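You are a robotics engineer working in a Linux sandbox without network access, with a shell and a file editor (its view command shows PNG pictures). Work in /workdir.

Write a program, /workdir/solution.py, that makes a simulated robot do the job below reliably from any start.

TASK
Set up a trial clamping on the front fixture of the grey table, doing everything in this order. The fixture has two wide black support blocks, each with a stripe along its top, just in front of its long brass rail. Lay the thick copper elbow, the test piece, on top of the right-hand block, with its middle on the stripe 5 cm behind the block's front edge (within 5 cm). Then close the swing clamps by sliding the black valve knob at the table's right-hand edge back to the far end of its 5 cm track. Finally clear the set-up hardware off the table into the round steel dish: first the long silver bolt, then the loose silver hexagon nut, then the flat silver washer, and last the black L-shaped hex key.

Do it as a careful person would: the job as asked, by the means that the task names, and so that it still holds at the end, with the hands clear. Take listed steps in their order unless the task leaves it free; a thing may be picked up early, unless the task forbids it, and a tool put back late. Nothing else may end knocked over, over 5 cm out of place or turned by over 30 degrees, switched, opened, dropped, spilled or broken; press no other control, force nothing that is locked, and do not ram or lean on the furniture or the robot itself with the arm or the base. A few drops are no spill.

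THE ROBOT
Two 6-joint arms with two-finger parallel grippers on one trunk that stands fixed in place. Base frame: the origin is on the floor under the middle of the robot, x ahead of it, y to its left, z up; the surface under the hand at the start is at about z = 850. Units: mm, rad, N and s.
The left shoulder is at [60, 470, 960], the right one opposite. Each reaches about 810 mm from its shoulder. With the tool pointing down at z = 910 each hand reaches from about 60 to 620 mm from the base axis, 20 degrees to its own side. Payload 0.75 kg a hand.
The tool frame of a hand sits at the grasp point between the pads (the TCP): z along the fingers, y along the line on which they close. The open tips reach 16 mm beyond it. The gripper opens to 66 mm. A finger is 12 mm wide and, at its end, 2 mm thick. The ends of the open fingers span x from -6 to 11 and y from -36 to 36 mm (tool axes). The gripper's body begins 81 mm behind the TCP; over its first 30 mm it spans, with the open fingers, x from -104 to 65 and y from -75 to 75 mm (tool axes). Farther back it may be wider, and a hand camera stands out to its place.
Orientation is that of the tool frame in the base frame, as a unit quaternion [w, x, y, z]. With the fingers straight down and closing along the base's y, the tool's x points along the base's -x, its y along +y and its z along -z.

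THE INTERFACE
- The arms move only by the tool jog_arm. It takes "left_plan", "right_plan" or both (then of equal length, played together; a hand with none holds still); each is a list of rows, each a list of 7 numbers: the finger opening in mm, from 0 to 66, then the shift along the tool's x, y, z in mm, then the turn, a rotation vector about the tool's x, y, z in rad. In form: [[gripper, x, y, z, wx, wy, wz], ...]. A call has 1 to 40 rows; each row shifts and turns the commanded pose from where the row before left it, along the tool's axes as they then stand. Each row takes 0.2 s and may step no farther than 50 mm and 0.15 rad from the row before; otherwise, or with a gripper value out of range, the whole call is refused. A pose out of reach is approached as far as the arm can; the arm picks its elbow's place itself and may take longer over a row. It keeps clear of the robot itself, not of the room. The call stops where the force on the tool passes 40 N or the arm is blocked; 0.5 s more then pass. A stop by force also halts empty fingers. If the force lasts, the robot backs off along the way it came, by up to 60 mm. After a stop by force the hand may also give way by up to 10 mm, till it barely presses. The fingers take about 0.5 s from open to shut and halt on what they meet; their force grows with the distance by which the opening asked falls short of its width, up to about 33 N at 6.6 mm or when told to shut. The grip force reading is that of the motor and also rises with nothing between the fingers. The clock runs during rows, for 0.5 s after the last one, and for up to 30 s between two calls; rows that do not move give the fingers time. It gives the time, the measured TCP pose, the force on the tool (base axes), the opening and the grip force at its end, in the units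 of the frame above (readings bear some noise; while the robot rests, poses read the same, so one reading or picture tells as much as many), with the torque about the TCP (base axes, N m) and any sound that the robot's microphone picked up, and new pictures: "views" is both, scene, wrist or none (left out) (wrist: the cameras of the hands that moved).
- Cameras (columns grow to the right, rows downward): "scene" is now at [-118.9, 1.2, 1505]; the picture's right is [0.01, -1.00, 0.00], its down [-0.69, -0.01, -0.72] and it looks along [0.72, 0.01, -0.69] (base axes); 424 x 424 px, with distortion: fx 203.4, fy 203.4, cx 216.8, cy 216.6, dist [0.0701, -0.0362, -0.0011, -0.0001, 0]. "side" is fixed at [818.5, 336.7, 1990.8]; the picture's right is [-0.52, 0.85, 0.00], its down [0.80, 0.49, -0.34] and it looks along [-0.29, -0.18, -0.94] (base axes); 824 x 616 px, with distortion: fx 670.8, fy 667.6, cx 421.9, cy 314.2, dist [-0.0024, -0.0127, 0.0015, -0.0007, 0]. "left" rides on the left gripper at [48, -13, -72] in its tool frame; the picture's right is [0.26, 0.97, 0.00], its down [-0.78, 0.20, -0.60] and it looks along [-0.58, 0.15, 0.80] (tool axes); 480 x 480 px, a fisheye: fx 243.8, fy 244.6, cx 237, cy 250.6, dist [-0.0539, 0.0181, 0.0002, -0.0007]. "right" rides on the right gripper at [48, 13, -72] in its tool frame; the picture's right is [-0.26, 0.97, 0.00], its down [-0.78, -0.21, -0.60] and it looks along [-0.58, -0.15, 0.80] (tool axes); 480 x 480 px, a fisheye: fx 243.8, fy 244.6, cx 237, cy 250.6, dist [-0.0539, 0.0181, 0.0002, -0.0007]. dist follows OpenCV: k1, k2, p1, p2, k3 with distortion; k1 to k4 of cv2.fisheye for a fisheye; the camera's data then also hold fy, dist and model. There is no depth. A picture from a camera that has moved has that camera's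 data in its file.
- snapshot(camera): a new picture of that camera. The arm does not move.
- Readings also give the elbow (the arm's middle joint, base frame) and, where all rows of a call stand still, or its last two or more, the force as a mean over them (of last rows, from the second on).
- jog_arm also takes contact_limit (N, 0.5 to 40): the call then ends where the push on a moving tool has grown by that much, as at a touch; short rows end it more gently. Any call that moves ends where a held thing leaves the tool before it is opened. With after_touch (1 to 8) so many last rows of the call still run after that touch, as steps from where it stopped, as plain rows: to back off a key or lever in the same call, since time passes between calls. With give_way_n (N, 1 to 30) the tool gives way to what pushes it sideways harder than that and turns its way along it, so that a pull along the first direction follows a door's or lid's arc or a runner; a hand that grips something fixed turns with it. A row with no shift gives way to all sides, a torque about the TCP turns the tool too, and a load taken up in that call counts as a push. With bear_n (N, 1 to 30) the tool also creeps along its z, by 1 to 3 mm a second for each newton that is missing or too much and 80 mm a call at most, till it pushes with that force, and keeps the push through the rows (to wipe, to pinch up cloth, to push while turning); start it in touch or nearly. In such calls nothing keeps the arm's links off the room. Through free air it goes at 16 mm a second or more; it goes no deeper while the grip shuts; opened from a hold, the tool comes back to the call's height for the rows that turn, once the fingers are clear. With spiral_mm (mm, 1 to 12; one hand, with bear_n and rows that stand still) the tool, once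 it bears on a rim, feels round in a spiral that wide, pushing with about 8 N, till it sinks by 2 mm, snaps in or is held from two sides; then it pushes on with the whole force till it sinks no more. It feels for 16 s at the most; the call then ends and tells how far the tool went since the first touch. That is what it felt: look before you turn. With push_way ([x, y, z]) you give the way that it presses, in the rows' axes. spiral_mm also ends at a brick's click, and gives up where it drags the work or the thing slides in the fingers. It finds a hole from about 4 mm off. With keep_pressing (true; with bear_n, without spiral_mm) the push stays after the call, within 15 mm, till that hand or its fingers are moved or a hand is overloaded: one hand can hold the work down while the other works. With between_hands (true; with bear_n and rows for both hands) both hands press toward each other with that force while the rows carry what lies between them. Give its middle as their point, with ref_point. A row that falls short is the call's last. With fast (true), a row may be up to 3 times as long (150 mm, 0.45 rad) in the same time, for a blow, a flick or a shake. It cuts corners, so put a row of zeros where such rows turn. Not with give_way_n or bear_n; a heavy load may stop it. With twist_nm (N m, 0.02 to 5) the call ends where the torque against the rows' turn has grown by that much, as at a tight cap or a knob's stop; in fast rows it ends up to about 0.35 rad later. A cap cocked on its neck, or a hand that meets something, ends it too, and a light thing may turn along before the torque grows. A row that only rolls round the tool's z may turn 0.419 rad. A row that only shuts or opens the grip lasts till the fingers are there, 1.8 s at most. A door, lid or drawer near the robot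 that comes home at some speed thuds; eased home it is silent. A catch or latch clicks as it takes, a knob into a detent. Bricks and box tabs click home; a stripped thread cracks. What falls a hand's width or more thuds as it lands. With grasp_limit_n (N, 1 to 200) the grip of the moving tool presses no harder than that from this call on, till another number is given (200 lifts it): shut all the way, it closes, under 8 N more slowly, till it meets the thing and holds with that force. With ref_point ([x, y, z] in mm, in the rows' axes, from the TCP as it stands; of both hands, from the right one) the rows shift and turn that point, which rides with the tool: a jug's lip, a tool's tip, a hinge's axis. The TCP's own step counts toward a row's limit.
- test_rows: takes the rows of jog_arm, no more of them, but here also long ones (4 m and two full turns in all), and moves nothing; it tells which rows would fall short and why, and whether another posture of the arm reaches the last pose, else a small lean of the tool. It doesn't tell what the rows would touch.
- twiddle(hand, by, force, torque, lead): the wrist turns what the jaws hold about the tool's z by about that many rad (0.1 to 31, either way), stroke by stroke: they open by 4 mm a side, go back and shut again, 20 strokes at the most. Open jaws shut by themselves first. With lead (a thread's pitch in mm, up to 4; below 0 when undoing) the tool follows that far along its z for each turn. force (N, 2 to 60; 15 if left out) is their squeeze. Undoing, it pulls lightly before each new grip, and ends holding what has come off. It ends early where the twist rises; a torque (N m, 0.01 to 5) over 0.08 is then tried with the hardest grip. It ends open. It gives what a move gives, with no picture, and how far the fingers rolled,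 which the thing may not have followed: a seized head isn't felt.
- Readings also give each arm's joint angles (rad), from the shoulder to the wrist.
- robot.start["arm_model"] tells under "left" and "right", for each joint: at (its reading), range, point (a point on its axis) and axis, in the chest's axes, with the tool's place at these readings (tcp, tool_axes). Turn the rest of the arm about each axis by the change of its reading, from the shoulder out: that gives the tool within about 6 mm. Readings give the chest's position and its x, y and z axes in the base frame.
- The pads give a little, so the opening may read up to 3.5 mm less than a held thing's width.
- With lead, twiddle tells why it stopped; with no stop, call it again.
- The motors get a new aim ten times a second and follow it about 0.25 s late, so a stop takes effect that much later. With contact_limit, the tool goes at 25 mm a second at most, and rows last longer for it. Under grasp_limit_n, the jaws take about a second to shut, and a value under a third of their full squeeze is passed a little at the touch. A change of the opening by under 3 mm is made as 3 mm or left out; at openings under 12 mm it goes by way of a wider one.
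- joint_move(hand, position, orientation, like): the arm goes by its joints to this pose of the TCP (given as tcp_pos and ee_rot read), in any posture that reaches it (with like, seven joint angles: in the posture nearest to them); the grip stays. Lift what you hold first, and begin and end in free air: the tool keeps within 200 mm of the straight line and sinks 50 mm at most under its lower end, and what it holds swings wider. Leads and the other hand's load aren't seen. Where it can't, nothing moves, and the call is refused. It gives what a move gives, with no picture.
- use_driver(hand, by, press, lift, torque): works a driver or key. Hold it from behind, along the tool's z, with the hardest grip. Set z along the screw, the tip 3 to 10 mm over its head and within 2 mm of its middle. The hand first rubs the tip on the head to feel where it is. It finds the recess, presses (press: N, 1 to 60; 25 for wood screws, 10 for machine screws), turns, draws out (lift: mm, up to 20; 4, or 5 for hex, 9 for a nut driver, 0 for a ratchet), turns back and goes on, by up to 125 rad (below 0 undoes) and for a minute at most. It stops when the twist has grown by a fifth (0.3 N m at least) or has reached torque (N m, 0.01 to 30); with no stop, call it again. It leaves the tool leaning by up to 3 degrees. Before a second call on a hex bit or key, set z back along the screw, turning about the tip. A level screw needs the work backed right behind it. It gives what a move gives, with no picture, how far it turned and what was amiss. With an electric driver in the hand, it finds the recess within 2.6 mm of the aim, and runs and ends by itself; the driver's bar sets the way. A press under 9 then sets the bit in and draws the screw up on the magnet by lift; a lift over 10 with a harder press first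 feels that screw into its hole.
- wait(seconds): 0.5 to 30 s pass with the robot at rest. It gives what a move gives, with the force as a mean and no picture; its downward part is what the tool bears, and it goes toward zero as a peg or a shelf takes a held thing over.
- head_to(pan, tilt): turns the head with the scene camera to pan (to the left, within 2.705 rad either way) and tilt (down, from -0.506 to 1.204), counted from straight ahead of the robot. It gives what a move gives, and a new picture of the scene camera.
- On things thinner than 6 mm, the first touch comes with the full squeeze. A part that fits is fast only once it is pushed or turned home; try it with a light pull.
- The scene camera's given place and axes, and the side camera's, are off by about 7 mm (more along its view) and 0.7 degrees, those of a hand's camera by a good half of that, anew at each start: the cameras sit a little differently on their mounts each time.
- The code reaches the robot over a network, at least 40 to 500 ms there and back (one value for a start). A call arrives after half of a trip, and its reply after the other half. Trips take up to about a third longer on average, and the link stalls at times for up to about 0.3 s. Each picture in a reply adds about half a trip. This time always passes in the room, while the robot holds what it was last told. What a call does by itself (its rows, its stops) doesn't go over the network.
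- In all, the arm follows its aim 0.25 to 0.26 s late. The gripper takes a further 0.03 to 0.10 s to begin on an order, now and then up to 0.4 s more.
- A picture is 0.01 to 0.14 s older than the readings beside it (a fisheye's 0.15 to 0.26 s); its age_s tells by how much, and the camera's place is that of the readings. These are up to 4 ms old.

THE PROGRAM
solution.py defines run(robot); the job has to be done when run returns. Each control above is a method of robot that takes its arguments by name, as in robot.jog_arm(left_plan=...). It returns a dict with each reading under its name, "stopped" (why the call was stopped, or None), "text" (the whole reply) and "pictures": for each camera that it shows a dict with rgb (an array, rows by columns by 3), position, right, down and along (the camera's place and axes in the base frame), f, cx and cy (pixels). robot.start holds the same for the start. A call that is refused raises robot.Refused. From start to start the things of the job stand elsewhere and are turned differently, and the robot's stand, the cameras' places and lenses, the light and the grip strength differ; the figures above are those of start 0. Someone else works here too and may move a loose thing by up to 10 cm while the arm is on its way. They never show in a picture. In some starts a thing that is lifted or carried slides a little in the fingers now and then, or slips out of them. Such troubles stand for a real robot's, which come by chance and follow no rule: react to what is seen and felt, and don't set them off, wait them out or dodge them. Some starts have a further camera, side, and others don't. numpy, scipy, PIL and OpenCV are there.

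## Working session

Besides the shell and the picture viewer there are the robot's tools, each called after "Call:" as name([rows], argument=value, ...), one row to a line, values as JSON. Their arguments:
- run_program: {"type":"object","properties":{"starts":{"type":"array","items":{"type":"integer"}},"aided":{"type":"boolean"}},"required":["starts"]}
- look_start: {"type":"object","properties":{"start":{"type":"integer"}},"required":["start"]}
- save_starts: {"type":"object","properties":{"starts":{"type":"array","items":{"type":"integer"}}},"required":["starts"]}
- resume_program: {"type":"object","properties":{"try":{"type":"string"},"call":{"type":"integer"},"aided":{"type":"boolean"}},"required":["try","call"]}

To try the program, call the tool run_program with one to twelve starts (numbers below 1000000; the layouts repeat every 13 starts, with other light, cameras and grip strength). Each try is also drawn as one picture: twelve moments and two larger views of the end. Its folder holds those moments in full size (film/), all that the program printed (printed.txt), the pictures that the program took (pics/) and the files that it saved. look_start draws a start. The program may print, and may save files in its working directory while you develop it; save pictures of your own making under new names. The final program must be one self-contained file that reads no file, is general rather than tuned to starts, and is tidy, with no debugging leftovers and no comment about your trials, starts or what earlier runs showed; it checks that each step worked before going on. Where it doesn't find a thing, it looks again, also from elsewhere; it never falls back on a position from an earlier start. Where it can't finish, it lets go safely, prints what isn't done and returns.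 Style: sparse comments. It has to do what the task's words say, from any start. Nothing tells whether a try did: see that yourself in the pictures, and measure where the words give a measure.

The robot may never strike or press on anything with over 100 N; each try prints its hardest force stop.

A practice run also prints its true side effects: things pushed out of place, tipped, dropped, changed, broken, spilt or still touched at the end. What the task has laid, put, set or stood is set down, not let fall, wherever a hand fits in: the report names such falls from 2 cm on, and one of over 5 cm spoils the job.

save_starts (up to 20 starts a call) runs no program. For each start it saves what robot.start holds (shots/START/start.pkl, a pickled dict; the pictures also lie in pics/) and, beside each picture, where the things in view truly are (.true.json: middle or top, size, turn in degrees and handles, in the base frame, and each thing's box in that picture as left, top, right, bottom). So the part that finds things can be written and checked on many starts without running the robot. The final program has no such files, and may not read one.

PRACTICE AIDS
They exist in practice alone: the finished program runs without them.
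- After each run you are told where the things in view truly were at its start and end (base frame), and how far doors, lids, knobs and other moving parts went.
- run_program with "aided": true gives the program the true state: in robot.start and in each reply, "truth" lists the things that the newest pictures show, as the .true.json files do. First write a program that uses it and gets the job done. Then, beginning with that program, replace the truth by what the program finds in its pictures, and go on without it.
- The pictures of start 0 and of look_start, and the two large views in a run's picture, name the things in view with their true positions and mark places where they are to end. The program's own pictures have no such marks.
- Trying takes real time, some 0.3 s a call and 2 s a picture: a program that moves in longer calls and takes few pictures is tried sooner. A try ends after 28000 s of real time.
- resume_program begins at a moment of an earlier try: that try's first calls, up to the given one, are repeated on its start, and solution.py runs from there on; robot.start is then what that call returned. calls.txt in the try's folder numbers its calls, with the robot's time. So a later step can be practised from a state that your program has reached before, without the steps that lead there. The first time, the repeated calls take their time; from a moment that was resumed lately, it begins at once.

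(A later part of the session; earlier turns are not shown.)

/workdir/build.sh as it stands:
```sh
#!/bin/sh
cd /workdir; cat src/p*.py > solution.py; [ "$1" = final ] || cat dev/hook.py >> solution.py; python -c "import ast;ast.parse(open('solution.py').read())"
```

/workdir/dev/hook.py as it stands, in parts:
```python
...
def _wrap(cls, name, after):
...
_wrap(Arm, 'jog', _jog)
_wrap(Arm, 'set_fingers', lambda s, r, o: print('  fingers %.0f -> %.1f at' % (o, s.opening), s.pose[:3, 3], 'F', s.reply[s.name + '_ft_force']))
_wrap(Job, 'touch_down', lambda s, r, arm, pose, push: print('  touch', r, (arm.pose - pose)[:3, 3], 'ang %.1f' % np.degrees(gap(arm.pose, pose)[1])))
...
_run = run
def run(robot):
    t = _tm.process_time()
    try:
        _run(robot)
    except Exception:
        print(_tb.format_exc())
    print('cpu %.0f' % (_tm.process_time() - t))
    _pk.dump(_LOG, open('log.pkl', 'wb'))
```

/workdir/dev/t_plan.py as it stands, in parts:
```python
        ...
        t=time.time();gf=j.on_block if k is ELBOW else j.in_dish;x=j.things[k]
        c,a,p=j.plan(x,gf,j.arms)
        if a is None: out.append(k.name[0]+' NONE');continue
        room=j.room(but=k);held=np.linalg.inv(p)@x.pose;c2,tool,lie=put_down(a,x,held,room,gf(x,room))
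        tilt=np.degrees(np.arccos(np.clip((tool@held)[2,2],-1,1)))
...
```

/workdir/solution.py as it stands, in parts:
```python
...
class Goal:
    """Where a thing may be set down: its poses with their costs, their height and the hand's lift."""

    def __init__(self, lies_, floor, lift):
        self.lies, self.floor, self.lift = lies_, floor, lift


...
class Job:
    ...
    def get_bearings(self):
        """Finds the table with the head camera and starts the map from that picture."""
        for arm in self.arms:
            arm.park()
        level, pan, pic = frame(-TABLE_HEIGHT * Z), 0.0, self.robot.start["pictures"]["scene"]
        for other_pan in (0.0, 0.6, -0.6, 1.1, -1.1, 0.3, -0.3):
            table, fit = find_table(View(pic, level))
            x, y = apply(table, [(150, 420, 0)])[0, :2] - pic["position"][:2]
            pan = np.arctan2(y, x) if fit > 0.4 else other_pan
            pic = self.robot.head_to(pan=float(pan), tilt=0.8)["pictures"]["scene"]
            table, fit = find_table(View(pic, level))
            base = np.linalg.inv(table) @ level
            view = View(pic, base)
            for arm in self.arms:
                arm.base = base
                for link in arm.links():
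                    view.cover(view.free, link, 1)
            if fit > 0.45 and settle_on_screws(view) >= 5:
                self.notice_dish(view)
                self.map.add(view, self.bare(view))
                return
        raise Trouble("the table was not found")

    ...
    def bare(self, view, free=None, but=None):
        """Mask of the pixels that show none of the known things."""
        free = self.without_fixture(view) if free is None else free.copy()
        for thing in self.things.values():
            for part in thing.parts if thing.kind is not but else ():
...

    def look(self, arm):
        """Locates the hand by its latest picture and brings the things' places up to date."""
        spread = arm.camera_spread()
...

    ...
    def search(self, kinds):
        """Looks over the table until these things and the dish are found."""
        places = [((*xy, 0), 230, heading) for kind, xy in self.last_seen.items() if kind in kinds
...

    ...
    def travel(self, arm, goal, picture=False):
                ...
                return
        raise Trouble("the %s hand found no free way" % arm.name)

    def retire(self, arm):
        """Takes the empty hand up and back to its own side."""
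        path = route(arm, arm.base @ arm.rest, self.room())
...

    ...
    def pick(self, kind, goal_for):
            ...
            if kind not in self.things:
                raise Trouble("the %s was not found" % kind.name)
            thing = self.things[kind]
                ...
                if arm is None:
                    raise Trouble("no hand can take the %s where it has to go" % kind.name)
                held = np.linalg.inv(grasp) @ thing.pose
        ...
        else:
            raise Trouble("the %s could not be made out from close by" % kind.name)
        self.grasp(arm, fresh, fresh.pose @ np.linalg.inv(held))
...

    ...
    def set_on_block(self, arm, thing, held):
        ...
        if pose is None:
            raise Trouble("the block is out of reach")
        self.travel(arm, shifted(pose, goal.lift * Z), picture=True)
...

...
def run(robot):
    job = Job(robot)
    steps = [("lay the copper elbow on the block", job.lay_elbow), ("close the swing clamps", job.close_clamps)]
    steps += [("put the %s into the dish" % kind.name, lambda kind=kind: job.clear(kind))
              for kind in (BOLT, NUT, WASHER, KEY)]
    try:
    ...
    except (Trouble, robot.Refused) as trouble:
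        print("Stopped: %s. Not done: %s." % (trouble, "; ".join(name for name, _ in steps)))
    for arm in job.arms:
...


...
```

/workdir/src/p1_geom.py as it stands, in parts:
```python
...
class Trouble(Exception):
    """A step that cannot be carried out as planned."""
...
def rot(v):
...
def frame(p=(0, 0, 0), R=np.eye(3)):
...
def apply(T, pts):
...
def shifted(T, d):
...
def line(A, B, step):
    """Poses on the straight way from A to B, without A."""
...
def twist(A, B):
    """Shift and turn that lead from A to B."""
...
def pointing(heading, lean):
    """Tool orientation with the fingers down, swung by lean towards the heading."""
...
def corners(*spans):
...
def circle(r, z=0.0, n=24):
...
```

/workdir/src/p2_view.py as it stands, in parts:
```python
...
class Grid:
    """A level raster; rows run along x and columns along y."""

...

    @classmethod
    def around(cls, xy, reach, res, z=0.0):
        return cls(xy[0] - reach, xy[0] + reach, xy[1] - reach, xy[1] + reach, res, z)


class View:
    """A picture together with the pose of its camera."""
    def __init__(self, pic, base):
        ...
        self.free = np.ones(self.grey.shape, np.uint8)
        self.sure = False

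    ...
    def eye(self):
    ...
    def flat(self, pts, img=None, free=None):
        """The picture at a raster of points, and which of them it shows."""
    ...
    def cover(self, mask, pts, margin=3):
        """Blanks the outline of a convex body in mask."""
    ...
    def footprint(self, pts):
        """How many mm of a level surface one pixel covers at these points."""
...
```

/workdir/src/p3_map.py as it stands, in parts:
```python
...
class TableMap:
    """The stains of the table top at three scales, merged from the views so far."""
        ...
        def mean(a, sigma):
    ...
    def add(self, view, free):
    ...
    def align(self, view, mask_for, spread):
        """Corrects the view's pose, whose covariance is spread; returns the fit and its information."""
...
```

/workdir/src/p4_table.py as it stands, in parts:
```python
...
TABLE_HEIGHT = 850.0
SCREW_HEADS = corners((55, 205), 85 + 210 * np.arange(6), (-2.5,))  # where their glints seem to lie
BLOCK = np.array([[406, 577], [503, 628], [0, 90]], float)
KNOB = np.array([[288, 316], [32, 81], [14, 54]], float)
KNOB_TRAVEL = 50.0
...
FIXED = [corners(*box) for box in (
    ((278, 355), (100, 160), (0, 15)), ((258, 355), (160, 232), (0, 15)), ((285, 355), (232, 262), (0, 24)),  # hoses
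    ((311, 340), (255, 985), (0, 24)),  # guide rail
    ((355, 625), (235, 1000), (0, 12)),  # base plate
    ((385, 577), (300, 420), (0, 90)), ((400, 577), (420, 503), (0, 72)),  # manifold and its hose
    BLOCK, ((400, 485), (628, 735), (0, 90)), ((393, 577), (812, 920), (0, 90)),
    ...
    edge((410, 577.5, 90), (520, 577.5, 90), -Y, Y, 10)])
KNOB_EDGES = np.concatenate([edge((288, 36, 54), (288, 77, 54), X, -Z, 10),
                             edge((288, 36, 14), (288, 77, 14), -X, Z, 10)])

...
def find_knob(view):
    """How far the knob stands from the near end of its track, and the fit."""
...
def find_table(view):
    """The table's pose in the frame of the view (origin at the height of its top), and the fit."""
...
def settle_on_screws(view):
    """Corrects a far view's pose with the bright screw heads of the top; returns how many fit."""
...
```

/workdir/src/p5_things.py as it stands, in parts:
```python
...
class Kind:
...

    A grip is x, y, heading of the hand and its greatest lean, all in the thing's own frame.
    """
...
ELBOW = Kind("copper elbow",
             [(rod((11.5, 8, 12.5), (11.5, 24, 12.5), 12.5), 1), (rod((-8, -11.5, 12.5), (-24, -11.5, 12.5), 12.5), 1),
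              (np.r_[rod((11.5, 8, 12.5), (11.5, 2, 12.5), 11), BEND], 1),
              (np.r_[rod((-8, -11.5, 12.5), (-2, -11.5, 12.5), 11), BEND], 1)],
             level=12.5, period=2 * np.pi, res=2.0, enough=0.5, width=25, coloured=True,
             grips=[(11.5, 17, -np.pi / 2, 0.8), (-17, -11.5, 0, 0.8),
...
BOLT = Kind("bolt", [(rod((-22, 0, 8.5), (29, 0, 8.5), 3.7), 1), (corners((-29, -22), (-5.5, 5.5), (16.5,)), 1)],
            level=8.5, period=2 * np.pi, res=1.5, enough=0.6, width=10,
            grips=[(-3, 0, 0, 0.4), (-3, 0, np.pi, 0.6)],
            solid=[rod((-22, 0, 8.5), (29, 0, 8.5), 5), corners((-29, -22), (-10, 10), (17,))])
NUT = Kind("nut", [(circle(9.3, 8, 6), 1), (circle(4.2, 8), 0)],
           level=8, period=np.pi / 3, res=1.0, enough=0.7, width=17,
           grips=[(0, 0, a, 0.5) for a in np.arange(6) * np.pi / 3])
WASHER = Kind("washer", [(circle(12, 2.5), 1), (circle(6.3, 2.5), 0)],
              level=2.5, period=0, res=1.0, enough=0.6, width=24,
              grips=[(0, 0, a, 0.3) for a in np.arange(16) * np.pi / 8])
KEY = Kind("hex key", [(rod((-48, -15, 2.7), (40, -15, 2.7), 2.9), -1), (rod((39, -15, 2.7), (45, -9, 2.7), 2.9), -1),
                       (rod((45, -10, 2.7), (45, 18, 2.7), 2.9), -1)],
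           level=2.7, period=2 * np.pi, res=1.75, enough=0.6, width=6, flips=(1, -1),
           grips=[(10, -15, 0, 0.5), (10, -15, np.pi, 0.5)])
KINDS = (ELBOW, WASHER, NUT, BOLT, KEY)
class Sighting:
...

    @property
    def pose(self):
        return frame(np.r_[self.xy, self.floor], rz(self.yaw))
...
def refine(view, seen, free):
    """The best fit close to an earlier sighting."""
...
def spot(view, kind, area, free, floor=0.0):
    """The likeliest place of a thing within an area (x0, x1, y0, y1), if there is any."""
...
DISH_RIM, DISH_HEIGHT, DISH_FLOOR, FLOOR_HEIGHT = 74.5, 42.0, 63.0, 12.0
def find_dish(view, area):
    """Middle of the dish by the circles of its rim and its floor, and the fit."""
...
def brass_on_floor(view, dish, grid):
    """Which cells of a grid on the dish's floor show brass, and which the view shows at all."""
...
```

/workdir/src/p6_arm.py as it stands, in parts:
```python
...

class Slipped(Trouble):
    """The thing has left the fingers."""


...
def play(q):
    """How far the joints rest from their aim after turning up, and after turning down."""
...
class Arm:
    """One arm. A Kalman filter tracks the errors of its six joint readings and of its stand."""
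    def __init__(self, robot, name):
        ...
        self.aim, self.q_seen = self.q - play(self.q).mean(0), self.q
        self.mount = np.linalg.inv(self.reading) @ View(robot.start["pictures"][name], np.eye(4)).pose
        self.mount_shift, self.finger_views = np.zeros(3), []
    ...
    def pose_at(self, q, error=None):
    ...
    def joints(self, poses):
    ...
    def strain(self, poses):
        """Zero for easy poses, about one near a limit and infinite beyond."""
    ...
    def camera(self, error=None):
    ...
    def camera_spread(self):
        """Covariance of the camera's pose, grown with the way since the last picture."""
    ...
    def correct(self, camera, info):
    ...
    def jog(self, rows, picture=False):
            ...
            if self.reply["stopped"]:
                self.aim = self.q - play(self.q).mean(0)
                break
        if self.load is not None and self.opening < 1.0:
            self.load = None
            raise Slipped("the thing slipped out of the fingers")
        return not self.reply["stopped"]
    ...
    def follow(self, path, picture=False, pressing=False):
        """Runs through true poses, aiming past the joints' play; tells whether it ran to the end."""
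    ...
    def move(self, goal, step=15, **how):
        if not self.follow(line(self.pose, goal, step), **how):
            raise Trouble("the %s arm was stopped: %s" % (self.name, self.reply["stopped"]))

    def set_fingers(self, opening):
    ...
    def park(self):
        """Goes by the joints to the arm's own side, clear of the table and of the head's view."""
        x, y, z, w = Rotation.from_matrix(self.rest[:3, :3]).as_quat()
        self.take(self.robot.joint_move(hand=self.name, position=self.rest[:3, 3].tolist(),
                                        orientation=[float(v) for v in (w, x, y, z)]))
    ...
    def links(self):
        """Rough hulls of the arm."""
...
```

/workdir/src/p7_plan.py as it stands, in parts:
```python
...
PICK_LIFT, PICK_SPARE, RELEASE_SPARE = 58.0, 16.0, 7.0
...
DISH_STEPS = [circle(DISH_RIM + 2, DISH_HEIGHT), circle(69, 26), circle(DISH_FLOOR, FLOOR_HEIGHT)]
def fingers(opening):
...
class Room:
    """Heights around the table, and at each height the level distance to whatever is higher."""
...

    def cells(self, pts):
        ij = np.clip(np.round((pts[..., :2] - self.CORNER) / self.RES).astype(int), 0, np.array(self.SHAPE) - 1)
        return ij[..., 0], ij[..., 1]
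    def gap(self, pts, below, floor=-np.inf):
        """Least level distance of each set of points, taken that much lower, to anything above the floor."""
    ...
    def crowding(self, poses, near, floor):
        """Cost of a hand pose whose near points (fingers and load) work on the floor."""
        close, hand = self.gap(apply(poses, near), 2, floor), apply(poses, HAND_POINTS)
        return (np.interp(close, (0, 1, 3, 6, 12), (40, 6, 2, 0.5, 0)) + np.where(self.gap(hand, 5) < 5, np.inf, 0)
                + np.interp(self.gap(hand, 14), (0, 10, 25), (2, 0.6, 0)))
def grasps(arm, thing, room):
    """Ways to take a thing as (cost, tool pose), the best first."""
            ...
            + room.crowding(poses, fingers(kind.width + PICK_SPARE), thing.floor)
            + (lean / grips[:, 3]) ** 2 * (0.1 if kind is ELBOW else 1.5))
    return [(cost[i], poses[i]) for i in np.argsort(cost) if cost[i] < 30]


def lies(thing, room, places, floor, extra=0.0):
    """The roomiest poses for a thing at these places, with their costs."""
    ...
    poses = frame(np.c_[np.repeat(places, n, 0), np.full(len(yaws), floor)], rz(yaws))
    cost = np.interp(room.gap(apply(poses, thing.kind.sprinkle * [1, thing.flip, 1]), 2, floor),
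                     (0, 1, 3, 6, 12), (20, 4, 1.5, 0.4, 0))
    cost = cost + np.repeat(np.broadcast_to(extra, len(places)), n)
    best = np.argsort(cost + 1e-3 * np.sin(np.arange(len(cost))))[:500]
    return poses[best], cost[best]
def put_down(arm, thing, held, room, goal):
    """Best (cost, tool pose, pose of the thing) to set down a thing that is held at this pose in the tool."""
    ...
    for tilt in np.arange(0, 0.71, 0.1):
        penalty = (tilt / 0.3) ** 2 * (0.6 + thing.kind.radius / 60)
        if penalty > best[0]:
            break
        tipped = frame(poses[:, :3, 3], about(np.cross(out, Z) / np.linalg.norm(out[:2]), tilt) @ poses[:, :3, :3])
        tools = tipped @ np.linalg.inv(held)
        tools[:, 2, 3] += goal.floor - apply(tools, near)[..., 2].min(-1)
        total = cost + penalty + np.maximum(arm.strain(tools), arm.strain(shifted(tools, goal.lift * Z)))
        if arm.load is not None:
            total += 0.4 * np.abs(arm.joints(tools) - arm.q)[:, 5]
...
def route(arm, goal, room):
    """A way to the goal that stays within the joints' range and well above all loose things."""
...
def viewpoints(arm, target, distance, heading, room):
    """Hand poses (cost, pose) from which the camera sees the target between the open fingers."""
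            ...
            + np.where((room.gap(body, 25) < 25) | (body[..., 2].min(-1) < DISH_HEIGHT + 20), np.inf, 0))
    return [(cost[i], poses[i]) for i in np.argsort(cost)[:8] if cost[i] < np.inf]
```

View /workdir/v/a.png

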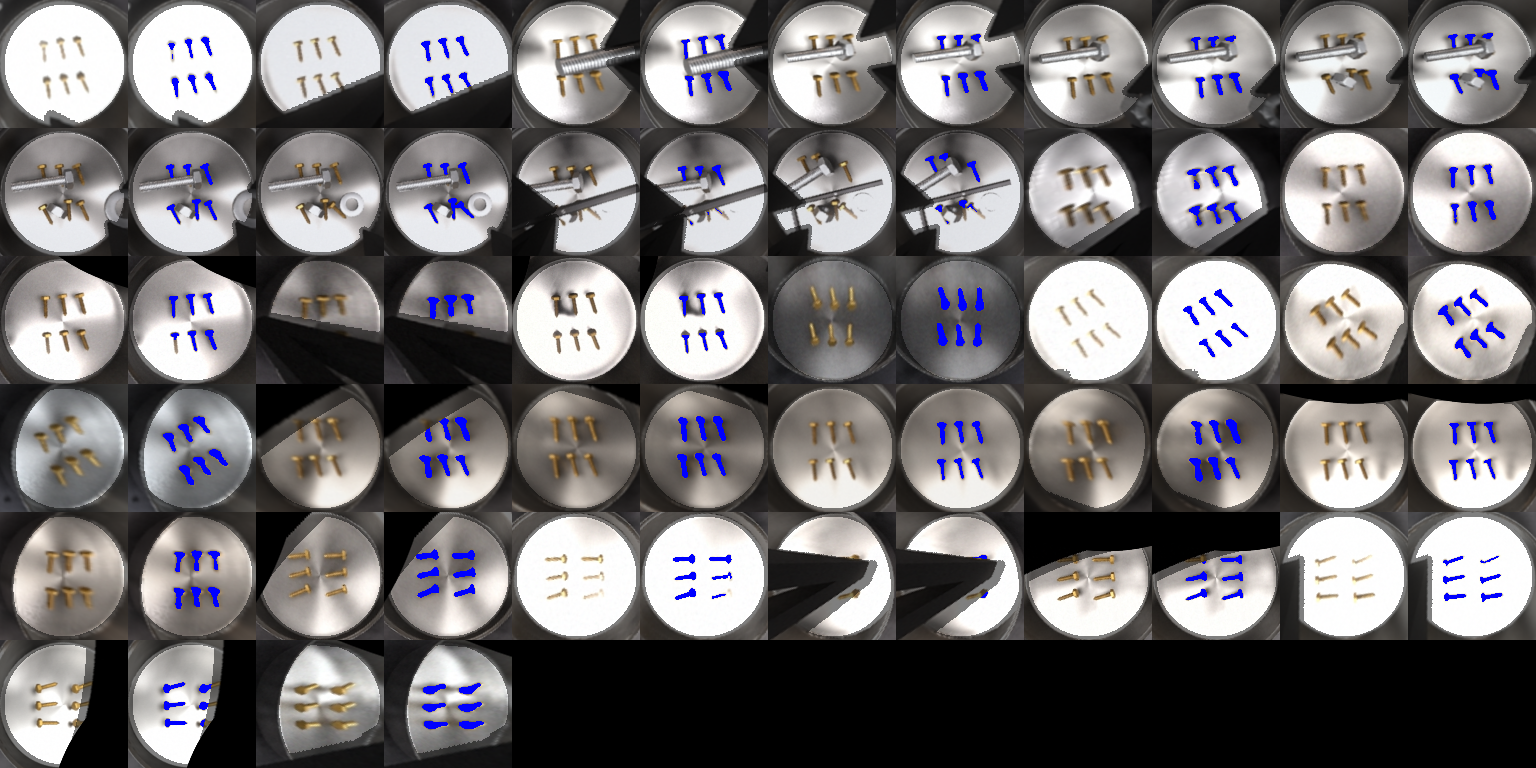

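```bash
cd /workdir; python - <<'E'
s=open('src/p4_table.py').read()
s=s.replace("KNOB = np.array([[288, 316]","KNOB = np.array([[290, 318]").replace("(288, 36, 54), (288, 77, 54)","(290, 36, 54), (290, 77, 54)").replace("(288, 36, 14), (288, 77, 14)","(290, 36, 14), (290, 77, 14)")
open('src/p4_table.py','w').write(s)

s=open('src/p6_arm.py').read()
s=s.replace('''class Slipped(Trouble):
    """The thing has left the fingers."""
''','''class Mishap(Trouble):
    """A slip, a miss or a bump, after which the step can be tried again."""
''')
s=s.replace('''                self.aim = self.q - play(self.q).mean(0)
                break''','''                self.aim = self.q - np.clip(0, *play(self.q))
                break''')
s=s.replace('''            raise Slipped("the thing slipped out of the fingers")''','''            raise Mishap("it slipped out of the fingers")''')
s=s.replace('''            raise Trouble("the %s arm was stopped: %s" % (self.name, self.reply["stopped"]))
''','''            raise Mishap("the %s arm was stopped" % self.name)

    def steer(self, goal):
        """Moves to the goal and corrects by the readings."""
        for _ in range(3):
            self.move(goal, 12)
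            if np.linalg.norm((self.pose - goal)[:2, 3]) < 1.3 and gap(self.pose, goal)[1] < 0.02:
                break

    def feel(self, pose, way, stages):
        """Goes along the way in stages (mm from the pose); tells where the hand was held up, if it was."""
        for stage in stages:
            free = self.follow(line(self.pose, shifted(pose, stage * way), 4), pressing=True)
            reached = (self.pose - pose)[:3, 3] @ way
            if not free or stage - reached > 2.3:
                return reached
        return None
''')
open('src/p6_arm.py','w').write(s)

s=open('src/p7_plan.py').read()
s=s.replace('''        penalty = (tilt / 0.3) ** 2 * (0.6 + thing.kind.radius / 60)
        if penalty > best[0]:
            break
''','''        if (tilt / 0.35) ** 2 > best[0]:
            break
''').replace('''        total = cost + penalty + np.maximum(arm.strain(tools), arm.strain(shifted(tools, goal.lift * Z)))
''','''        fall = (tools @ held)[:, 2, 3] - goal.floor
        total = (cost + (tilt / 0.35) ** 2 + np.where(fall > 13, np.inf, (fall / 7) ** 2)
                 + np.maximum(arm.strain(tools), arm.strain(shifted(tools, goal.lift * Z))))
''').replace("(0, 1, 3, 6, 12), (40, 6, 2, 0.5, 0))","(0, 1, 3, 6, 12), (15, 5, 2, 0.5, 0))").replace("(0, 1, 3, 6, 12), (20, 4, 1.5, 0.4, 0))","(0, 1, 3, 6, 12), (10, 3, 1.2, 0.3, 0))")
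s=s.replace('''        return (np.interp(close,''','''        blocked = (self.gap(hand, 5) < 5) | (self.gap(apply(poses, near), 0, floor + 21) < 1)
        return (np.interp(close,''').replace("np.where(self.gap(hand, 5) < 5, np.inf, 0)","np.where(blocked, np.inf, 0)")
s=s.replace("if cost[i] < 30]","if cost[i] < np.inf]")
s=s.replace('''    cost = np.interp(room.gap(apply(poses, thing.kind.sprinkle * [1, thing.flip, 1]), 2, floor),
                     (0, 1, 3, 6, 12), (10, 3, 1.2, 0.3, 0))
    cost = cost + np.repeat(np.broadcast_to(extra, len(places)), n)
''','''    foot = apply(poses, thing.kind.sprinkle * [1, thing.flip, 1])
    cost = (np.interp(room.gap(foot, 2, floor), (0, 1, 3, 6, 12), (10, 3, 1.2, 0.3, 0))
            + np.where(room.gap(foot, 0, floor + 10) < 1, 30, 0) + np.repeat(np.broadcast_to(extra, len(places)), n))
''')
open('src/p7_plan.py','w').write(s)
E
cat > src/p8_job.py <<'E'


# ---------------------------------------------------------------- the job

ELBOW_SPOT = np.array([BLOCK[0, 0] + 50, BLOCK[1].mean() - 13.5])
TOP = (-10, 312, -10, 1215)
DISH_GRID = Grid.around((0, 0), 64, 1.0, FLOOR_HEIGHT + 3)


class Goal:
    """Where a thing may be set down: its poses with their costs, their height and the hand's lift."""

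    def __init__(self, lies_, floor, lift):
        self.lies, self.floor, self.lift = lies_, floor, lift


def around(xy, reach):
    return (max(xy[0] - reach, TOP[0]), min(xy[0] + reach, TOP[1]),
            max(xy[1] - reach, TOP[2]), min(xy[1] + reach, TOP[3]))


def cheapest(options):
    return min(options, key=lambda option: option[0])


class Job:
    def __init__(self, robot):
        self.robot = robot
        self.arms = [Arm(robot, "left"), Arm(robot, "right")]
        self.map = TableMap()
        self.loose, self.things, self.last_seen = list(KINDS), {}, {}
        self.dish, self.dish_blur = None, 9.0
        self.brass, self.contents, self.kept_free = np.zeros(DISH_GRID.pts.shape[:2], bool), [], None

    # ------------------------------------------------ seeing

    def get_bearings(self):
        """Finds the table with the head camera and starts the map from that picture."""
        for arm in self.arms:
            arm.park()
        level, pic = frame(-TABLE_HEIGHT * Z), self.robot.start["pictures"]["scene"]
        table, fit = find_table(View(pic, level))
        for extra, other_pan in zip((0, 0.2, -0.2, 0.1, -0.1, 0.3, -0.3), (0, 0.6, -0.6, 1.1, -1.1, 0.3, -0.3)):
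            x, y = apply(table, [(150, 420, 0)])[0, :2] - pic["position"][:2]
            pan = np.arctan2(y, x) + extra if fit > 0.4 else other_pan
            pic = self.robot.head_to(pan=float(pan), tilt=0.8)["pictures"]["scene"]
            table, fit = find_table(View(pic, level))
            base = np.linalg.inv(table) @ level
            view = View(pic, base)
            for arm in self.arms:
                arm.base = base
                for link in arm.links():
                    view.cover(view.free, link, 1)
            if fit > 0.4 and settle_on_screws(view) >= 5:
                self.notice_dish(view)
                self.map.add(view, self.bare(view))
                return
        raise Trouble("the table was not found")

    def without_fixture(self, view):
        free = view.free.copy()
        for body in FIXED:
            view.cover(free, body, 1)
        if self.dish is not None:
            view.cover(free, np.r_[circle(DISH_RIM + 3, DISH_HEIGHT, 16), circle(70, 0, 16)] + np.r_[self.dish, 0], 1)
        return free

    def bare(self, view, free=None, but=None):
        """Mask of the pixels that show none of the known things."""
        free = self.without_fixture(view) if free is None else free.copy()
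        for thing in self.things.values():
            for part in thing.parts if thing.kind is not but else ():
                view.cover(free, part, 2)
        return free

    def look(self, arm):
        """Locates the hand by its latest picture and brings the things' places up to date."""
        spread = arm.camera_spread()
        view = arm.view()
        guess = view.pose.copy()
        for turn in [np.zeros(3)] + [s * axis for axis in (Z, X, Y) for s in (2, -2)]:
            view.pose = frame(guess[:3, 3], rot(turn * np.sqrt(np.diag(spread)[3:])) @ guess[:3, :3])
            match, info = self.map.align(view, self.bare, spread * (1 + turn @ turn))
            off = twist(guess, view.pose)
            view.sure = match > 0.4 and off @ np.linalg.solve(spread + np.diag([4] * 3 + [1e-4] * 3), off) < 50
            if view.sure:
                arm.correct(view.pose, info)
                break
        view.pose = arm.camera()
        if view.sure:
            view.shows_dish = self.notice_dish(view)
            self.notice_things(view)
            self.map.add(view, self.bare(view))
        return view

    def notice_dish(self, view):
        xy, fit, known = self.dish, 0.0, self.dish is not None
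        if known:
            shown = view.flat((circle(DISH_RIM, DISH_HEIGHT) + np.r_[xy, 0])[None])[1].mean()
            if shown < 0.4 or view.footprint(np.r_[xy, 0]) > max(2.2, self.dish_blur):
                return False
            xy, fit = find_dish(view, around(xy, 14))
        if fit < 0.3:
            wide = find_dish(view, around(self.dish, 130) if known else (20, 280, 20, 1100))
            xy, fit = max((xy, fit), wide, key=lambda found: found[1])
        if fit < 0.22:
            return False
        blur_mm = view.footprint(np.r_[xy, 0])
        if not known or np.linalg.norm(xy - self.dish) > 6 or blur_mm < 1.2 * self.dish_blur:
            self.dish, self.dish_blur = xy, blur_mm
            if blur_mm < 1.6:
                brass, seen = brass_on_floor(view, xy, DISH_GRID)
                self.brass[seen] = brass[seen]
        return True

    def notice_things(self, view):
        fixture = self.without_fixture(view)
        area = around(view.eye[:2] + 0.5 * view.eye[2] * view.pose[:2, 2], 1.1 * view.eye[2])
        if area[1] - area[0] < 40 or area[3] - area[2] < 40:
            return
        for kind in self.loose:
            known, free = self.things.get(kind), self.bare(view, fixture, but=kind)
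            if known is not None:
                shown = view.flat(np.concatenate(known.parts)[None], None, free)[1].mean()
                if shown < 0.85 or view.footprint(np.r_[known.xy, 0]) > max(1.3, known.blur_mm):
                    continue
                again = refine(view, known, free)
                if again.score > 0.85 * kind.enough:
                    if again.blur_mm < 1.3 * known.blur_mm or np.linalg.norm(again.xy - known.xy) > 4:
                        self.things[kind] = again
                    continue
                self.last_seen[kind] = self.things.pop(kind).xy
            found = spot(view, kind, area, free)
            if found is not None and found.score > kind.enough and found.blur_mm < 1.9:
                self.things[kind] = found

    def aim_camera(self, target, distance, heading=0.0, arms=None):
        """Takes a picture of a place with the hand that does it most easily; returns that arm."""
        room = self.room()
        options = [(cost + 0.8 * arm.parked, arm, pose) for arm in arms or self.arms
                   for cost, pose in viewpoints(arm, np.array(target, float), distance, heading, room)]
        if not options:
            return None
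        _, arm, pose = cheapest(options)
        if arm.load is None:
            arm.grip = 66.0
        self.travel(arm, pose, picture=True)
        return arm

    def look_at(self, *place):
        arm = self.aim_camera(*place)
        return arm and self.look(arm)

    def search(self, kinds):
        """Looks over the table until these things and the dish are found."""
        places = [((*xy, 0), 230, heading) for kind, xy in self.last_seen.items()
                  if kind in kinds and kind not in self.things for heading in (0, 1.3, -1.3)]
        places += [((130, y, 0), 260, 0) for y in (90, 280, 470, 660, 850)]
        places += [((x, y, 0), 230, heading) for x, heading in ((200, 0.9), (60, -0.9)) for y in range(60, 1150, 170)]
        for place in places:
            if self.dish is not None and all(kind in self.things for kind in kinds):
                break
            self.look_at(*place)

    # ------------------------------------------------ moving

    def room(self, but=None):
        bodies = [circle(7, 3, 8) + head * [1, 1, 0] for head in SCREW_HEADS] + FIXED
        bodies += [circle(95, 170) + arm.place * [1, 1, 0] for arm in self.arms]
        bodies += [part for thing in self.things.values() if thing.kind is not but for part in thing.parts]
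        bodies.sort(key=lambda pts: pts[:, 2].max())
        if self.dish is not None:
            n, blobs = cv2.connectedComponents(self.brass.astype(np.uint8))
            screws = [DISH_GRID.pts[blobs == i] + 4 * Z for i in range(1, n) if (blobs == i).sum() > 5]
            kept = self.kept_free if self.kept_free and but is not KEY and KEY in self.loose else []
            bodies += [pts + np.r_[self.dish, 0] for pts in DISH_STEPS + kept + screws + self.contents]
        return Room(bodies)

    def travel(self, arm, goal, picture=False):
        for other in self.arms:
            if other is not arm and not other.parked:
                self.retire(other)
        room = self.room()
        for _ in range(4):
            path = route(arm, goal, room)
            if path is None:
                ready = arm.pose_at(np.array([(arm.q[0] + arm.joints(goal)[0]) / 2, 0.15, 1.5, 0, 1.2, 0]))
                path = route(arm, ready, room)
                if path is None:
                    break
                arm.follow(path)
            elif arm.follow(path, picture):
                return
        raise Mishap("the %s hand found no free way" % arm.name)

    def rise(self, arm):
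        """Lifts the hand straight up, clear of what is under it."""
        tips = apply(arm.pose, fingers(arm.opening))
        ground = self.room().heights[Room.cells(tips)].max()
        lift = max(ground + 25, PICK_LIFT) - tips[:, 2].min()
        if lift > 3:
            arm.follow(line(arm.pose, shifted(arm.pose, lift * Z), 12))

    def retire(self, arm):
        """Takes the empty hand up and back to its own side."""
        self.rise(arm)
        path = route(arm, arm.base @ arm.rest, self.room())
        if path is None or not arm.follow(path):
            arm.follow(line(arm.pose, shifted(arm.pose, 90 * Z - 40 * arm.pose[:3, 2]), 20))
            arm.park()
        arm.parked = True

    # ------------------------------------------------ picking and placing

    def plan(self, thing, goal_for, arms):
        """The best (cost, arm, grasp, pose of the thing when set down)."""
        room = self.room(but=thing.kind)
        options = [(cost + (0.5 if arm.parked else 0.1 * abs(arm.joints(pose)[5] - arm.q[5])), arm, pose)
                   for arm in arms for cost, pose in grasps(arm, thing, room)]
        goals = {arm: goal_for(arm, thing, room) for arm in arms}
        best = (np.inf, None, None, None)
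        for cost, arm, pose in sorted(options, key=lambda option: option[0]):
            if cost + goals[arm].lies[1].min() < best[0] - 0.15:
                more, _, lie = put_down(arm, thing, np.linalg.inv(pose) @ thing.pose, room, goals[arm])
                best = cheapest([best, (cost + more, arm, pose, lie)])
        return best

    def approach(self, kind, goal_for):
        """Hovers over the thing until a close picture confirms it; tells whether this hand reaches the goal."""
        arm = held = planned = direct = None
        for _ in range(7):
            self.search([kind])
            if kind not in self.things:
                raise Trouble("the %s was not found" % kind.name)
            thing = self.things[kind]
            if held is None or not thing.near(planned):
                _, arm, grasp, _ = self.plan(thing, goal_for, self.arms)
                direct = arm is not None
                if not direct:
                    _, arm, grasp, _ = self.plan(thing, self.between_arms, self.arms)
                if arm is None:
                    raise Trouble("no hand can take the %s" % kind.name)
                held = np.linalg.inv(grasp) @ thing.pose
            planned, thing.blur_mm, arm.grip = thing, 9.0, 66.0
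            self.travel(arm, shifted(thing.pose @ np.linalg.inv(held), PICK_LIFT * Z), picture=True)
            self.look(arm)
            thing = self.things.get(kind, planned)
            if thing is planned:
                self.last_seen[kind] = self.things.pop(kind, thing).xy
            elif thing.near(planned):
                return arm, thing, held, direct
        raise Trouble("the %s could not be made out from close by" % kind.name)

    def grasp(self, arm, thing, held):
        kind, pose = thing.kind, thing.pose @ np.linalg.inv(held)
        arm.grip = kind.width + PICK_SPARE
        arm.steer(shifted(pose, (kind.height + 8) * Z))
        stop = arm.feel(pose, -Z, (0,) if kind is ELBOW else (0, 4, 8, 12))
        self.last_seen[kind] = self.things.pop(kind).xy
        if stop is not None and stop < -6:
            raise Mishap("the fingers met something on their way down")
        arm.set_fingers(0.0)
        if not max(kind.width - 5, 1.2) < arm.opening < kind.width + 4:
            raise Mishap("the fingers missed it")
        arm.load = apply(held, kind.sprinkle * [1, thing.flip, 1])
        self.loose.remove(kind)
        arm.move(shifted(pose, PICK_LIFT * Z), 10)

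    def lower_and_release(self, arm, pose, lift):
        """Sets the load down where the hand feels the ground; returns how far under the pose that was."""
        arm.steer(shifted(pose, 18 * Z))
        stop = arm.feel(pose, -Z, np.arange(-12, 17, 4.0))
        arm.load = None
        arm.set_fingers(min(arm.opening + 2 + RELEASE_SPARE, 66.0))
        arm.move(shifted(pose, lift * Z), 10, picture=True)
        return np.inf if stop is None else stop

    def transfer(self, kind, goal_for, set_down):
        arm = None
        for _ in range(9):
            try:
                if arm is None or arm.load is None:
                    arm, thing, held, direct = self.approach(kind, goal_for)
                    self.grasp(arm, thing, held)
                if direct:
                    return set_down(arm, thing, held)
                self.set_on_table(arm, thing, held, self.between_arms)
            except Mishap as mishap:
                print("%s: %s; trying again" % (kind.name, mishap))
                self.recover(kind)
            except Trouble:
                if arm is not None and arm.load is not None:
                    self.set_on_table(arm, thing, held, self.close_by)
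                raise
        if arm is not None and arm.load is not None:
            self.set_on_table(arm, thing, held, self.close_by)
        raise Trouble("the %s could not be brought to its place" % kind.name)

    def recover(self, kind):
        for arm in self.arms:
            if arm.parked:
                continue
            if arm.load is None and arm.grip == 0:
                arm.set_fingers(kind.width + PICK_SPARE)
            try:
                self.rise(arm)
            except Mishap:
                self.rise(arm)
            if arm.load is None and kind not in self.loose:
                self.loose.append(kind)
                self.last_seen[kind] = np.clip(arm.pose[:2, 3], 40, (250, 1150))

    def close_by(self, arm, thing, room):
        places = corners(np.arange(50, 250, 25.0), np.arange(50, 860, 25.0))
        return Goal(lies(thing, room, places, 0, np.linalg.norm(places - arm.pose[:2, 3], axis=1) / 200), 0, PICK_LIFT)

    def between_arms(self, arm, thing, room):
        """A free place on the table from which the other hand can take over."""
        other, = [a for a in self.arms if a is not arm]
        places = corners(np.arange(50, 250, 25.0), np.arange(50, 860, 25.0))
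        far = np.maximum(*(np.linalg.norm(places - a.place[:2], axis=1) + 30 * (a is other) for a in self.arms))
        return Goal(lies(thing, room, places, 0, np.where(far > 640, np.inf, far / 30)), 0, PICK_LIFT)

    def set_on_table(self, arm, thing, held, goal_for):
        room = self.room()
        _, pose, lie = put_down(arm, thing, held, room, goal_for(arm, thing, room))
        if pose is None:
            raise Trouble("there is no free place for the %s" % thing.kind.name)
        self.travel(arm, shifted(pose, PICK_LIFT * Z), picture=True)
        self.look(arm)
        self.lower_and_release(arm, pose, PICK_LIFT)
        self.loose.append(thing.kind)
        self.things[thing.kind] = thing.moved(lie)
        self.look(arm)

    # ------------------------------------------------ the steps

    def on_block(self, arm, thing, room):
        short = np.array([0.0, 4, 8, 12, 16])
        places = ELBOW_SPOT - short[:, None] * [1, 0]
        return Goal(lies(thing, room, places, BLOCK[2, 1], (short / 10) ** 2), BLOCK[2, 1], 34)

    def lay_elbow(self):
        self.transfer(ELBOW, self.on_block, self.set_on_block)

    def look_at_block(self, arm):
        arm.camera_spread()
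        view = arm.view()
        shift, fit = find_block(view)
        view.sure = fit > 0.35
        if view.sure:
            arm.correct(shifted(view.pose, -shift), np.diag([0.5] * 3 + [0] * 3))
            view.pose = arm.camera()
        return view

    def set_on_block(self, arm, thing, held):
        room = self.room()
        goal = self.on_block(arm, thing, room)
        _, pose, _ = put_down(arm, thing, held, room, goal)
        if pose is None:
            raise Trouble("the block is out of reach")
        self.travel(arm, shifted(pose, goal.lift * Z), picture=True)
        self.look_at_block(arm)
        self.lower_and_release(arm, pose, goal.lift)
        view = self.look_at_block(arm)
        x, y = ELBOW_SPOT
        laid = spot(view, ELBOW, (x - 70, x + 70, y - 70, y + 70), view.free, BLOCK[2, 1])
        print("  on block", laid and (laid.xy, laid.score))

    def close_clamps(self):
        c, room = corners(np.arange(-4, 5) * 0.15, np.arange(0.45, 0.9, 0.1)), self.room()
        R = pointing(c[:, 0], c[:, 1])
        touch = frame(np.array([KNOB[0, 0], KNOB[1].mean(), 38]) - 16 * R[..., 2] + 2.5 * R[..., 0], R)
        above, before, end = (shifted(touch, d) for d in ((-18, 0, 45), -18 * X, (KNOB_TRAVEL + 8) * X))
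        options = []
        for arm in self.arms:
            cost = (np.max([arm.strain(poses) for poses in (above, before, end)], 0)
                    + c[:, 0] ** 2 + (c[:, 1] - 0.6) ** 2 + room.crowding(before, fingers(0), 21))
            options.append((cost.min(), arm, cost.argmin()))
        cost, arm, i = cheapest(options)
        if cost == np.inf:
            raise Trouble("the valve knob is out of reach")
        felt_end = False
        for heading in (0, 0, 0.4, -0.4, 0.2):
            try:
                view = self.look_at((240, 65, 0), 210, heading, [arm])
                travel, fit = find_knob(view) if view and view.sure else (0, 0)
                print("  knob", travel, fit)
                if fit > 0.4 and travel > KNOB_TRAVEL - (5 if felt_end else 2):
                    return
                if fit > 0.4:
                    arm.grip = 0.0
                    self.travel(arm, above[i])
                    arm.steer(before[i])
                    stop = arm.feel(touch[i], X, np.r_[20, 40, KNOB_TRAVEL + np.arange(-3, 13, 3)])
                    felt_end = stop is not None and stop > KNOB_TRAVEL - 8
                    back = shifted(arm.pose, -15 * X)
                    arm.follow(np.r_[line(arm.pose, back, 8), line(back, shifted(back, (-15, 0, 45)), 15)])
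            except Mishap:
                self.rise(arm)
        raise Trouble("the valve knob did not reach the end of its track")

    def in_dish(self, arm, thing, room):
        places = corners(*[np.arange(-54, 55, 3.0)] * 2)
        places = places[np.linalg.norm(places, axis=1) < DISH_FLOOR - 8]
        return Goal(lies(thing, room, places + self.dish, FLOOR_HEIGHT), FLOOR_HEIGHT, PICK_LIFT - FLOOR_HEIGHT)

    def clear(self, kind):
        if self.kept_free is None and KEY in self.things:
            lie = self.plan(self.things[KEY], self.in_dish, self.arms)[3]
            if lie is not None:
                self.kept_free = self.things[KEY].moved(shifted(lie, -np.r_[self.dish, 0])).parts
        self.transfer(kind, self.in_dish, self.set_in_dish)

    def set_in_dish(self, arm, thing, held):
        hover = None
        for _ in range(6):
            room = self.room()
            goal = self.in_dish(arm, thing, room)
            _, pose, lie = put_down(arm, thing, held, room, goal)
            if pose is None:
                self.set_on_table(arm, thing, held, self.close_by)
                raise Mishap("this hand does not reach the dish")
            if hover is not None and gap(pose, hover)[0] < 50:
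                break
            self.travel(arm, shifted(pose, goal.lift * Z), picture=True)
            self.dish_blur, hover = 9.0, pose
            if not self.look(arm).shows_dish:
                self.look_at((*self.dish, 0), 260, 0, [arm])
                hover = None
        else:
            raise Trouble("the dish was not found")
        self.travel(arm, shifted(pose, goal.lift * Z))
        depth = self.lower_and_release(arm, pose, goal.lift)
        self.contents += thing.moved(shifted(lie, -np.r_[self.dish, 0])).parts
        self.look(arm)


def run(robot):
    job = Job(robot)
    steps = [("lay the copper elbow on the block", job.lay_elbow), ("close the swing clamps", job.close_clamps)]
    steps += [("put the %s into the dish" % kind.name, lambda kind=kind: job.clear(kind))
              for kind in (BOLT, NUT, WASHER, KEY)]
    try:
        job.get_bearings()
        job.search(KINDS)
        while steps:
            steps[0][1]()
            steps.pop(0)
    except (Trouble, robot.Refused) as trouble:
        print("Stopped: %s. Not done: %s." % (trouble, "; ".join(name for name, _ in steps)))
    for arm in job.arms:
        if not arm.parked:
            job.retire(arm)
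E
python - <<'E'
s=open('/workdir/src/p5_things.py').read()
s=s.replace('''    @property
    def parts(self):''','''    def near(self, other):
        far, turn = gap(self.pose, other.pose)
        return far < 8 and turn < 0.35 and self.flip == other.flip

    def moved(self, pose):
        return Sighting(self.kind, pose[:2, 3], np.arctan2(pose[1, 0], pose[0, 0]), self.flip, floor=pose[2, 3])

    @property
    def parts(self):''')
open('/workdir/src/p5_things.py','w').write(s)
s=open('/workdir/src/p7_plan.py').read()
s=s.replace('''    def cells(self, pts):
        ij = np.clip(np.round((pts[..., :2] - self.CORNER) / self.RES).astype(int), 0, np.array(self.SHAPE) - 1)''','''    @classmethod
    def cells(cls, pts):
        ij = np.clip(np.round((pts[..., :2] - cls.CORNER) / cls.RES).astype(int), 0, np.array(cls.SHAPE) - 1)''')
open('/workdir/src/p7_plan.py','w').write(s)
s=open('/workdir/src/p2_view.py').read()
s=s.replace("self.sure = False","self.sure = self.shows_dish = False")
open('/workdir/src/p2_view.py','w').write(s)
s=open('/workdir/dev/hook.py').read()
import re
s=re.sub(r"_wrap\(Job, 'touch_down'.*\n","_wrap(Arm, 'feel', lambda s, r, pose, way, st: print('  feel', r and round(r, 1), (s.pose - pose)[:3, 3], 'at', pose[:3, 3], 'lean %.0f' % np.degrees(np.arccos(-pose[2, 2])), 'F', s.reply[s.name + '_ft_force']))\n",s)
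s=re.sub(r"_wrap\(Job, 'release'.*\n","""_fb = find_block
def find_block(v):
    r = _fb(v); print('  block', r[0], '%.2f' % r[1]); return r
""",s)
s=s.replace("print('  fingers %.0f -> %.1f at' % (o, s.opening), s.pose[:3, 3], 'F', s.reply[s.name + '_ft_force']))","o or print('  shut %.1f at' % s.opening, s.pose[:3, 3]))")
s=s.replace("""def run(robot):
    t = _tm.process_time()""","""import builtins as _b
_out = open('dev.txt', 'w')
_short = []
def print(*a):
    _b.print(*a, file=_out, flush=True)
    if not str(a[0]).startswith((' ', 'L')) or 'STOP' in str(a[0]): _b.print(*[str(x)[:400] for x in a])
def run(robot):
    t = _tm.process_time()""").replace("print(_tb.format_exc())","print(_tb.format_exc()[-390:]); print(' ', _tb.format_exc())")
open('/workdir/dev/hook.py','w').write(s)
s=open('/workdir/dev/t_plan.py').read()
s=s.replace("c,a,p=j.plan","c,a,p,_=j.plan").replace("gf(x,room)","gf(a,x,room)").replace("    out=[]\n","    out=[]\n    j.kept_free=j.things[KEY].moved(shifted(j.plan(j.things[KEY],j.in_dish,j.arms)[3],-np.r_[j.dish,0])).parts\n")
open('/workdir/dev/t_plan.py','w').write(s)
E
./build.sh; python dev/t_plan.py
```

```text
0 c l c0.8/0.4 l40 t6 L45 0.3s x456 | b r c1.1/2.8 l11 t17 L26 0.5s | n r c0.7/1.7 l11 t17 L15 0.6s | w l c0.7/4.9 l0 t6 L5 1.5s | h l c0.5/2.5 l0 t6 L5 0.8s
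1 c l c0.6/0.2 l40 t6 L45 0.3s x456 | b r c0.6/1.3 l5 t6 L10 0.4s | n r c6.1/1.1 l22 t0 L22 0.2s | w l c0.7/5.1 l5 t23 L21 2.1s | h l c1.6/3.6 l22 t0 L22 0.6s
2 c l c0.6/0.4 l40 t6 L45 0.3s x456 | b r c0.6/1.9 l5 t11 L16 0.4s | n r c0.7/1.0 l11 t11 L22 0.6s | w l c0.7/3.5 l0 t0 L0 2.1s | h l c15.5/2.1 l0 t6 L5 0.9s
3 c l c0.5/0.0 l28 t0 L28 0.3s x456 | b l c0.5/0.9 l5 t6 L3 0.5s | n l c0.6/0.7 l5 t6 L11 0.7s | w l c1.2/2.6 l11 t0 L11 3.0s | h l c0.6/2.8 l5 t0 L5 1.0s
4 c l c0.6/0.2 l40 t6 L45 0.3s x456 | b r c0.7/2.1 l11 t11 L22 0.5s | n r c0.6/1.1 l5 t6 L11 1.0s | w l c0.5/6.1 l0 t11 L11 2.5s | h l c0.6/3.4 l5 t29 L27 0.9s
5 c l c0.6/0.4 l40 t6 L45 0.3s x456 | b r c0.7/1.6 l11 t0 L11 0.5s | n r c0.7/0.9 l11 t11 L21 0.6s | w l c1.2/8.2 l11 t23 L33 2.6s | h l c0.7/3.6 l11 t6 L16 0.9s
6 c l c0.6/0.9 l28 t11 L40 0.3s x456 | b l c0.7/1.0 l5 t6 L10 0.5s | n l c0.6/0.9 l5 t0 L5 0.6s | w l c0.7/2.4 l5 t6 L11 1.2s | h l c0.7/2.3 l11 t0 L11 0.8s
7 c l c0.6/0.1 l40 t0 L40 0.3s x456 | b r c0.7/1.2 l11 t6 L15 0.4s | n r c0.5/1.2 l0 t11 L11 0.9s | w l c1.2/3.7 l11 t6 L16 2.0s | h l c0.7/2.4 l11 t0 L11 0.8s
8 c l c0.8/0.4 l40 t6 L45 0.3s x456 | b r c0.9/4.2 l17 t17 L33 0.4s | n r c0.5/9.6 l0 t40 L40 0.7s | w l c0.7/3.5 l5 t0 L5 0.4s | h l c0.5/2.2 l0 t6 L5 0.7s
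9 c l c0.5/0.1 l17 t0 L17 0.2s x456 | b l c0.5/1.1 l5 t6 L1 0.4s | n l c0.6/0.6 l5 t0 L5 0.6s | w l c0.5/3.5 l0 t0 L0 1.8s | h l c0.6/2.7 l5 t6 L11 0.6s
10 c r c0.6/1.9 l40 t11 L51 0.3s x452 | b r c0.7/1.6 l0 t0 L0 0.5s | n r c0.6/0.6 l5 t6 L9 0.2s | w r c0.6/3.5 l0 t0 L0 1.9s | h r c0.6/2.3 l5 t0 L5 0.8s
11 c l c0.6/0.4 l40 t6 L45 0.3s x456 | b r c0.9/2.9 l17 t17 L31 0.5s | n r c0.7/1.8 l11 t17 L27 0.9s | w l c0.7/4.6 l5 t11 L6 1.9s | h l c0.7/3.0 l11 t6 L16 0.8s
12 c l c0.7/0.4 l40 t6 L45 0.3s x456 | b r c0.7/1.3 l11 t6 L16 0.4s | n r c0.7/0.8 l11 t6 L16 0.5s | w l c0.7/3.7 l0 t6 L5 1.1s | h l c0.6/2.8 l5 t6 L10 0.8s
```

```bash
cd /workdir; python - <<'E'
s=open('src/p5_things.py').read()
s=s.replace("grips=[(-3, 0, 0, 0.4), (-3, 0, np.pi, 0.6)],","grips=[(x, 0, a, lean) for x in (-3, 6, 15) for a, lean in ((0, 0.4), (np.pi, 0.6))],")
s=s.replace("grips=[(10, -15, 0, 0.5), (10, -15, np.pi, 0.5)])","grips=[(x, -15, a, 0.5) for x in (10, -4, 24, -18) for a in (0, np.pi)])")
s=s.replace("A grip is x, y, heading of the hand and its greatest lean, all in the thing's own frame.","A grip is x, y, heading of the hand and its greatest lean, in the thing's own frame. The first\n    one is nearest to its centre of mass.")
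open('src/p5_things.py','w').write(s)
s=open('src/p7_plan.py').read()
s=s.replace("""            + (lean / grips[:, 3]) ** 2 * (0.1 if kind is ELBOW else 1.5))
""","""            + (lean / grips[:, 3]) ** 2 * (0.1 if kind is ELBOW else 1.5))
    if kind is not ELBOW:
        cost += ((grips[:, 0] - grips[0, 0]) / 14) ** 2
""")
open('src/p7_plan.py','w').write(s)
E
./build.sh; cat > dev/rs.py <<'E'
import sys,glob,re
for d in sorted(glob.glob(f'/workdir/runs/{sys.argv[1]}_*'),key=lambda d:int(d.split('start')[-1])):
    L=open(d+'/dev.txt').read().split('\n')
    print('==',d.split('/')[-1])
    for l in L:
        if re.search(sys.argv[2],l): print(l[:int(sys.argv[3]) if len(sys.argv)>3 else 170])
E
```

```text
(no output)
```

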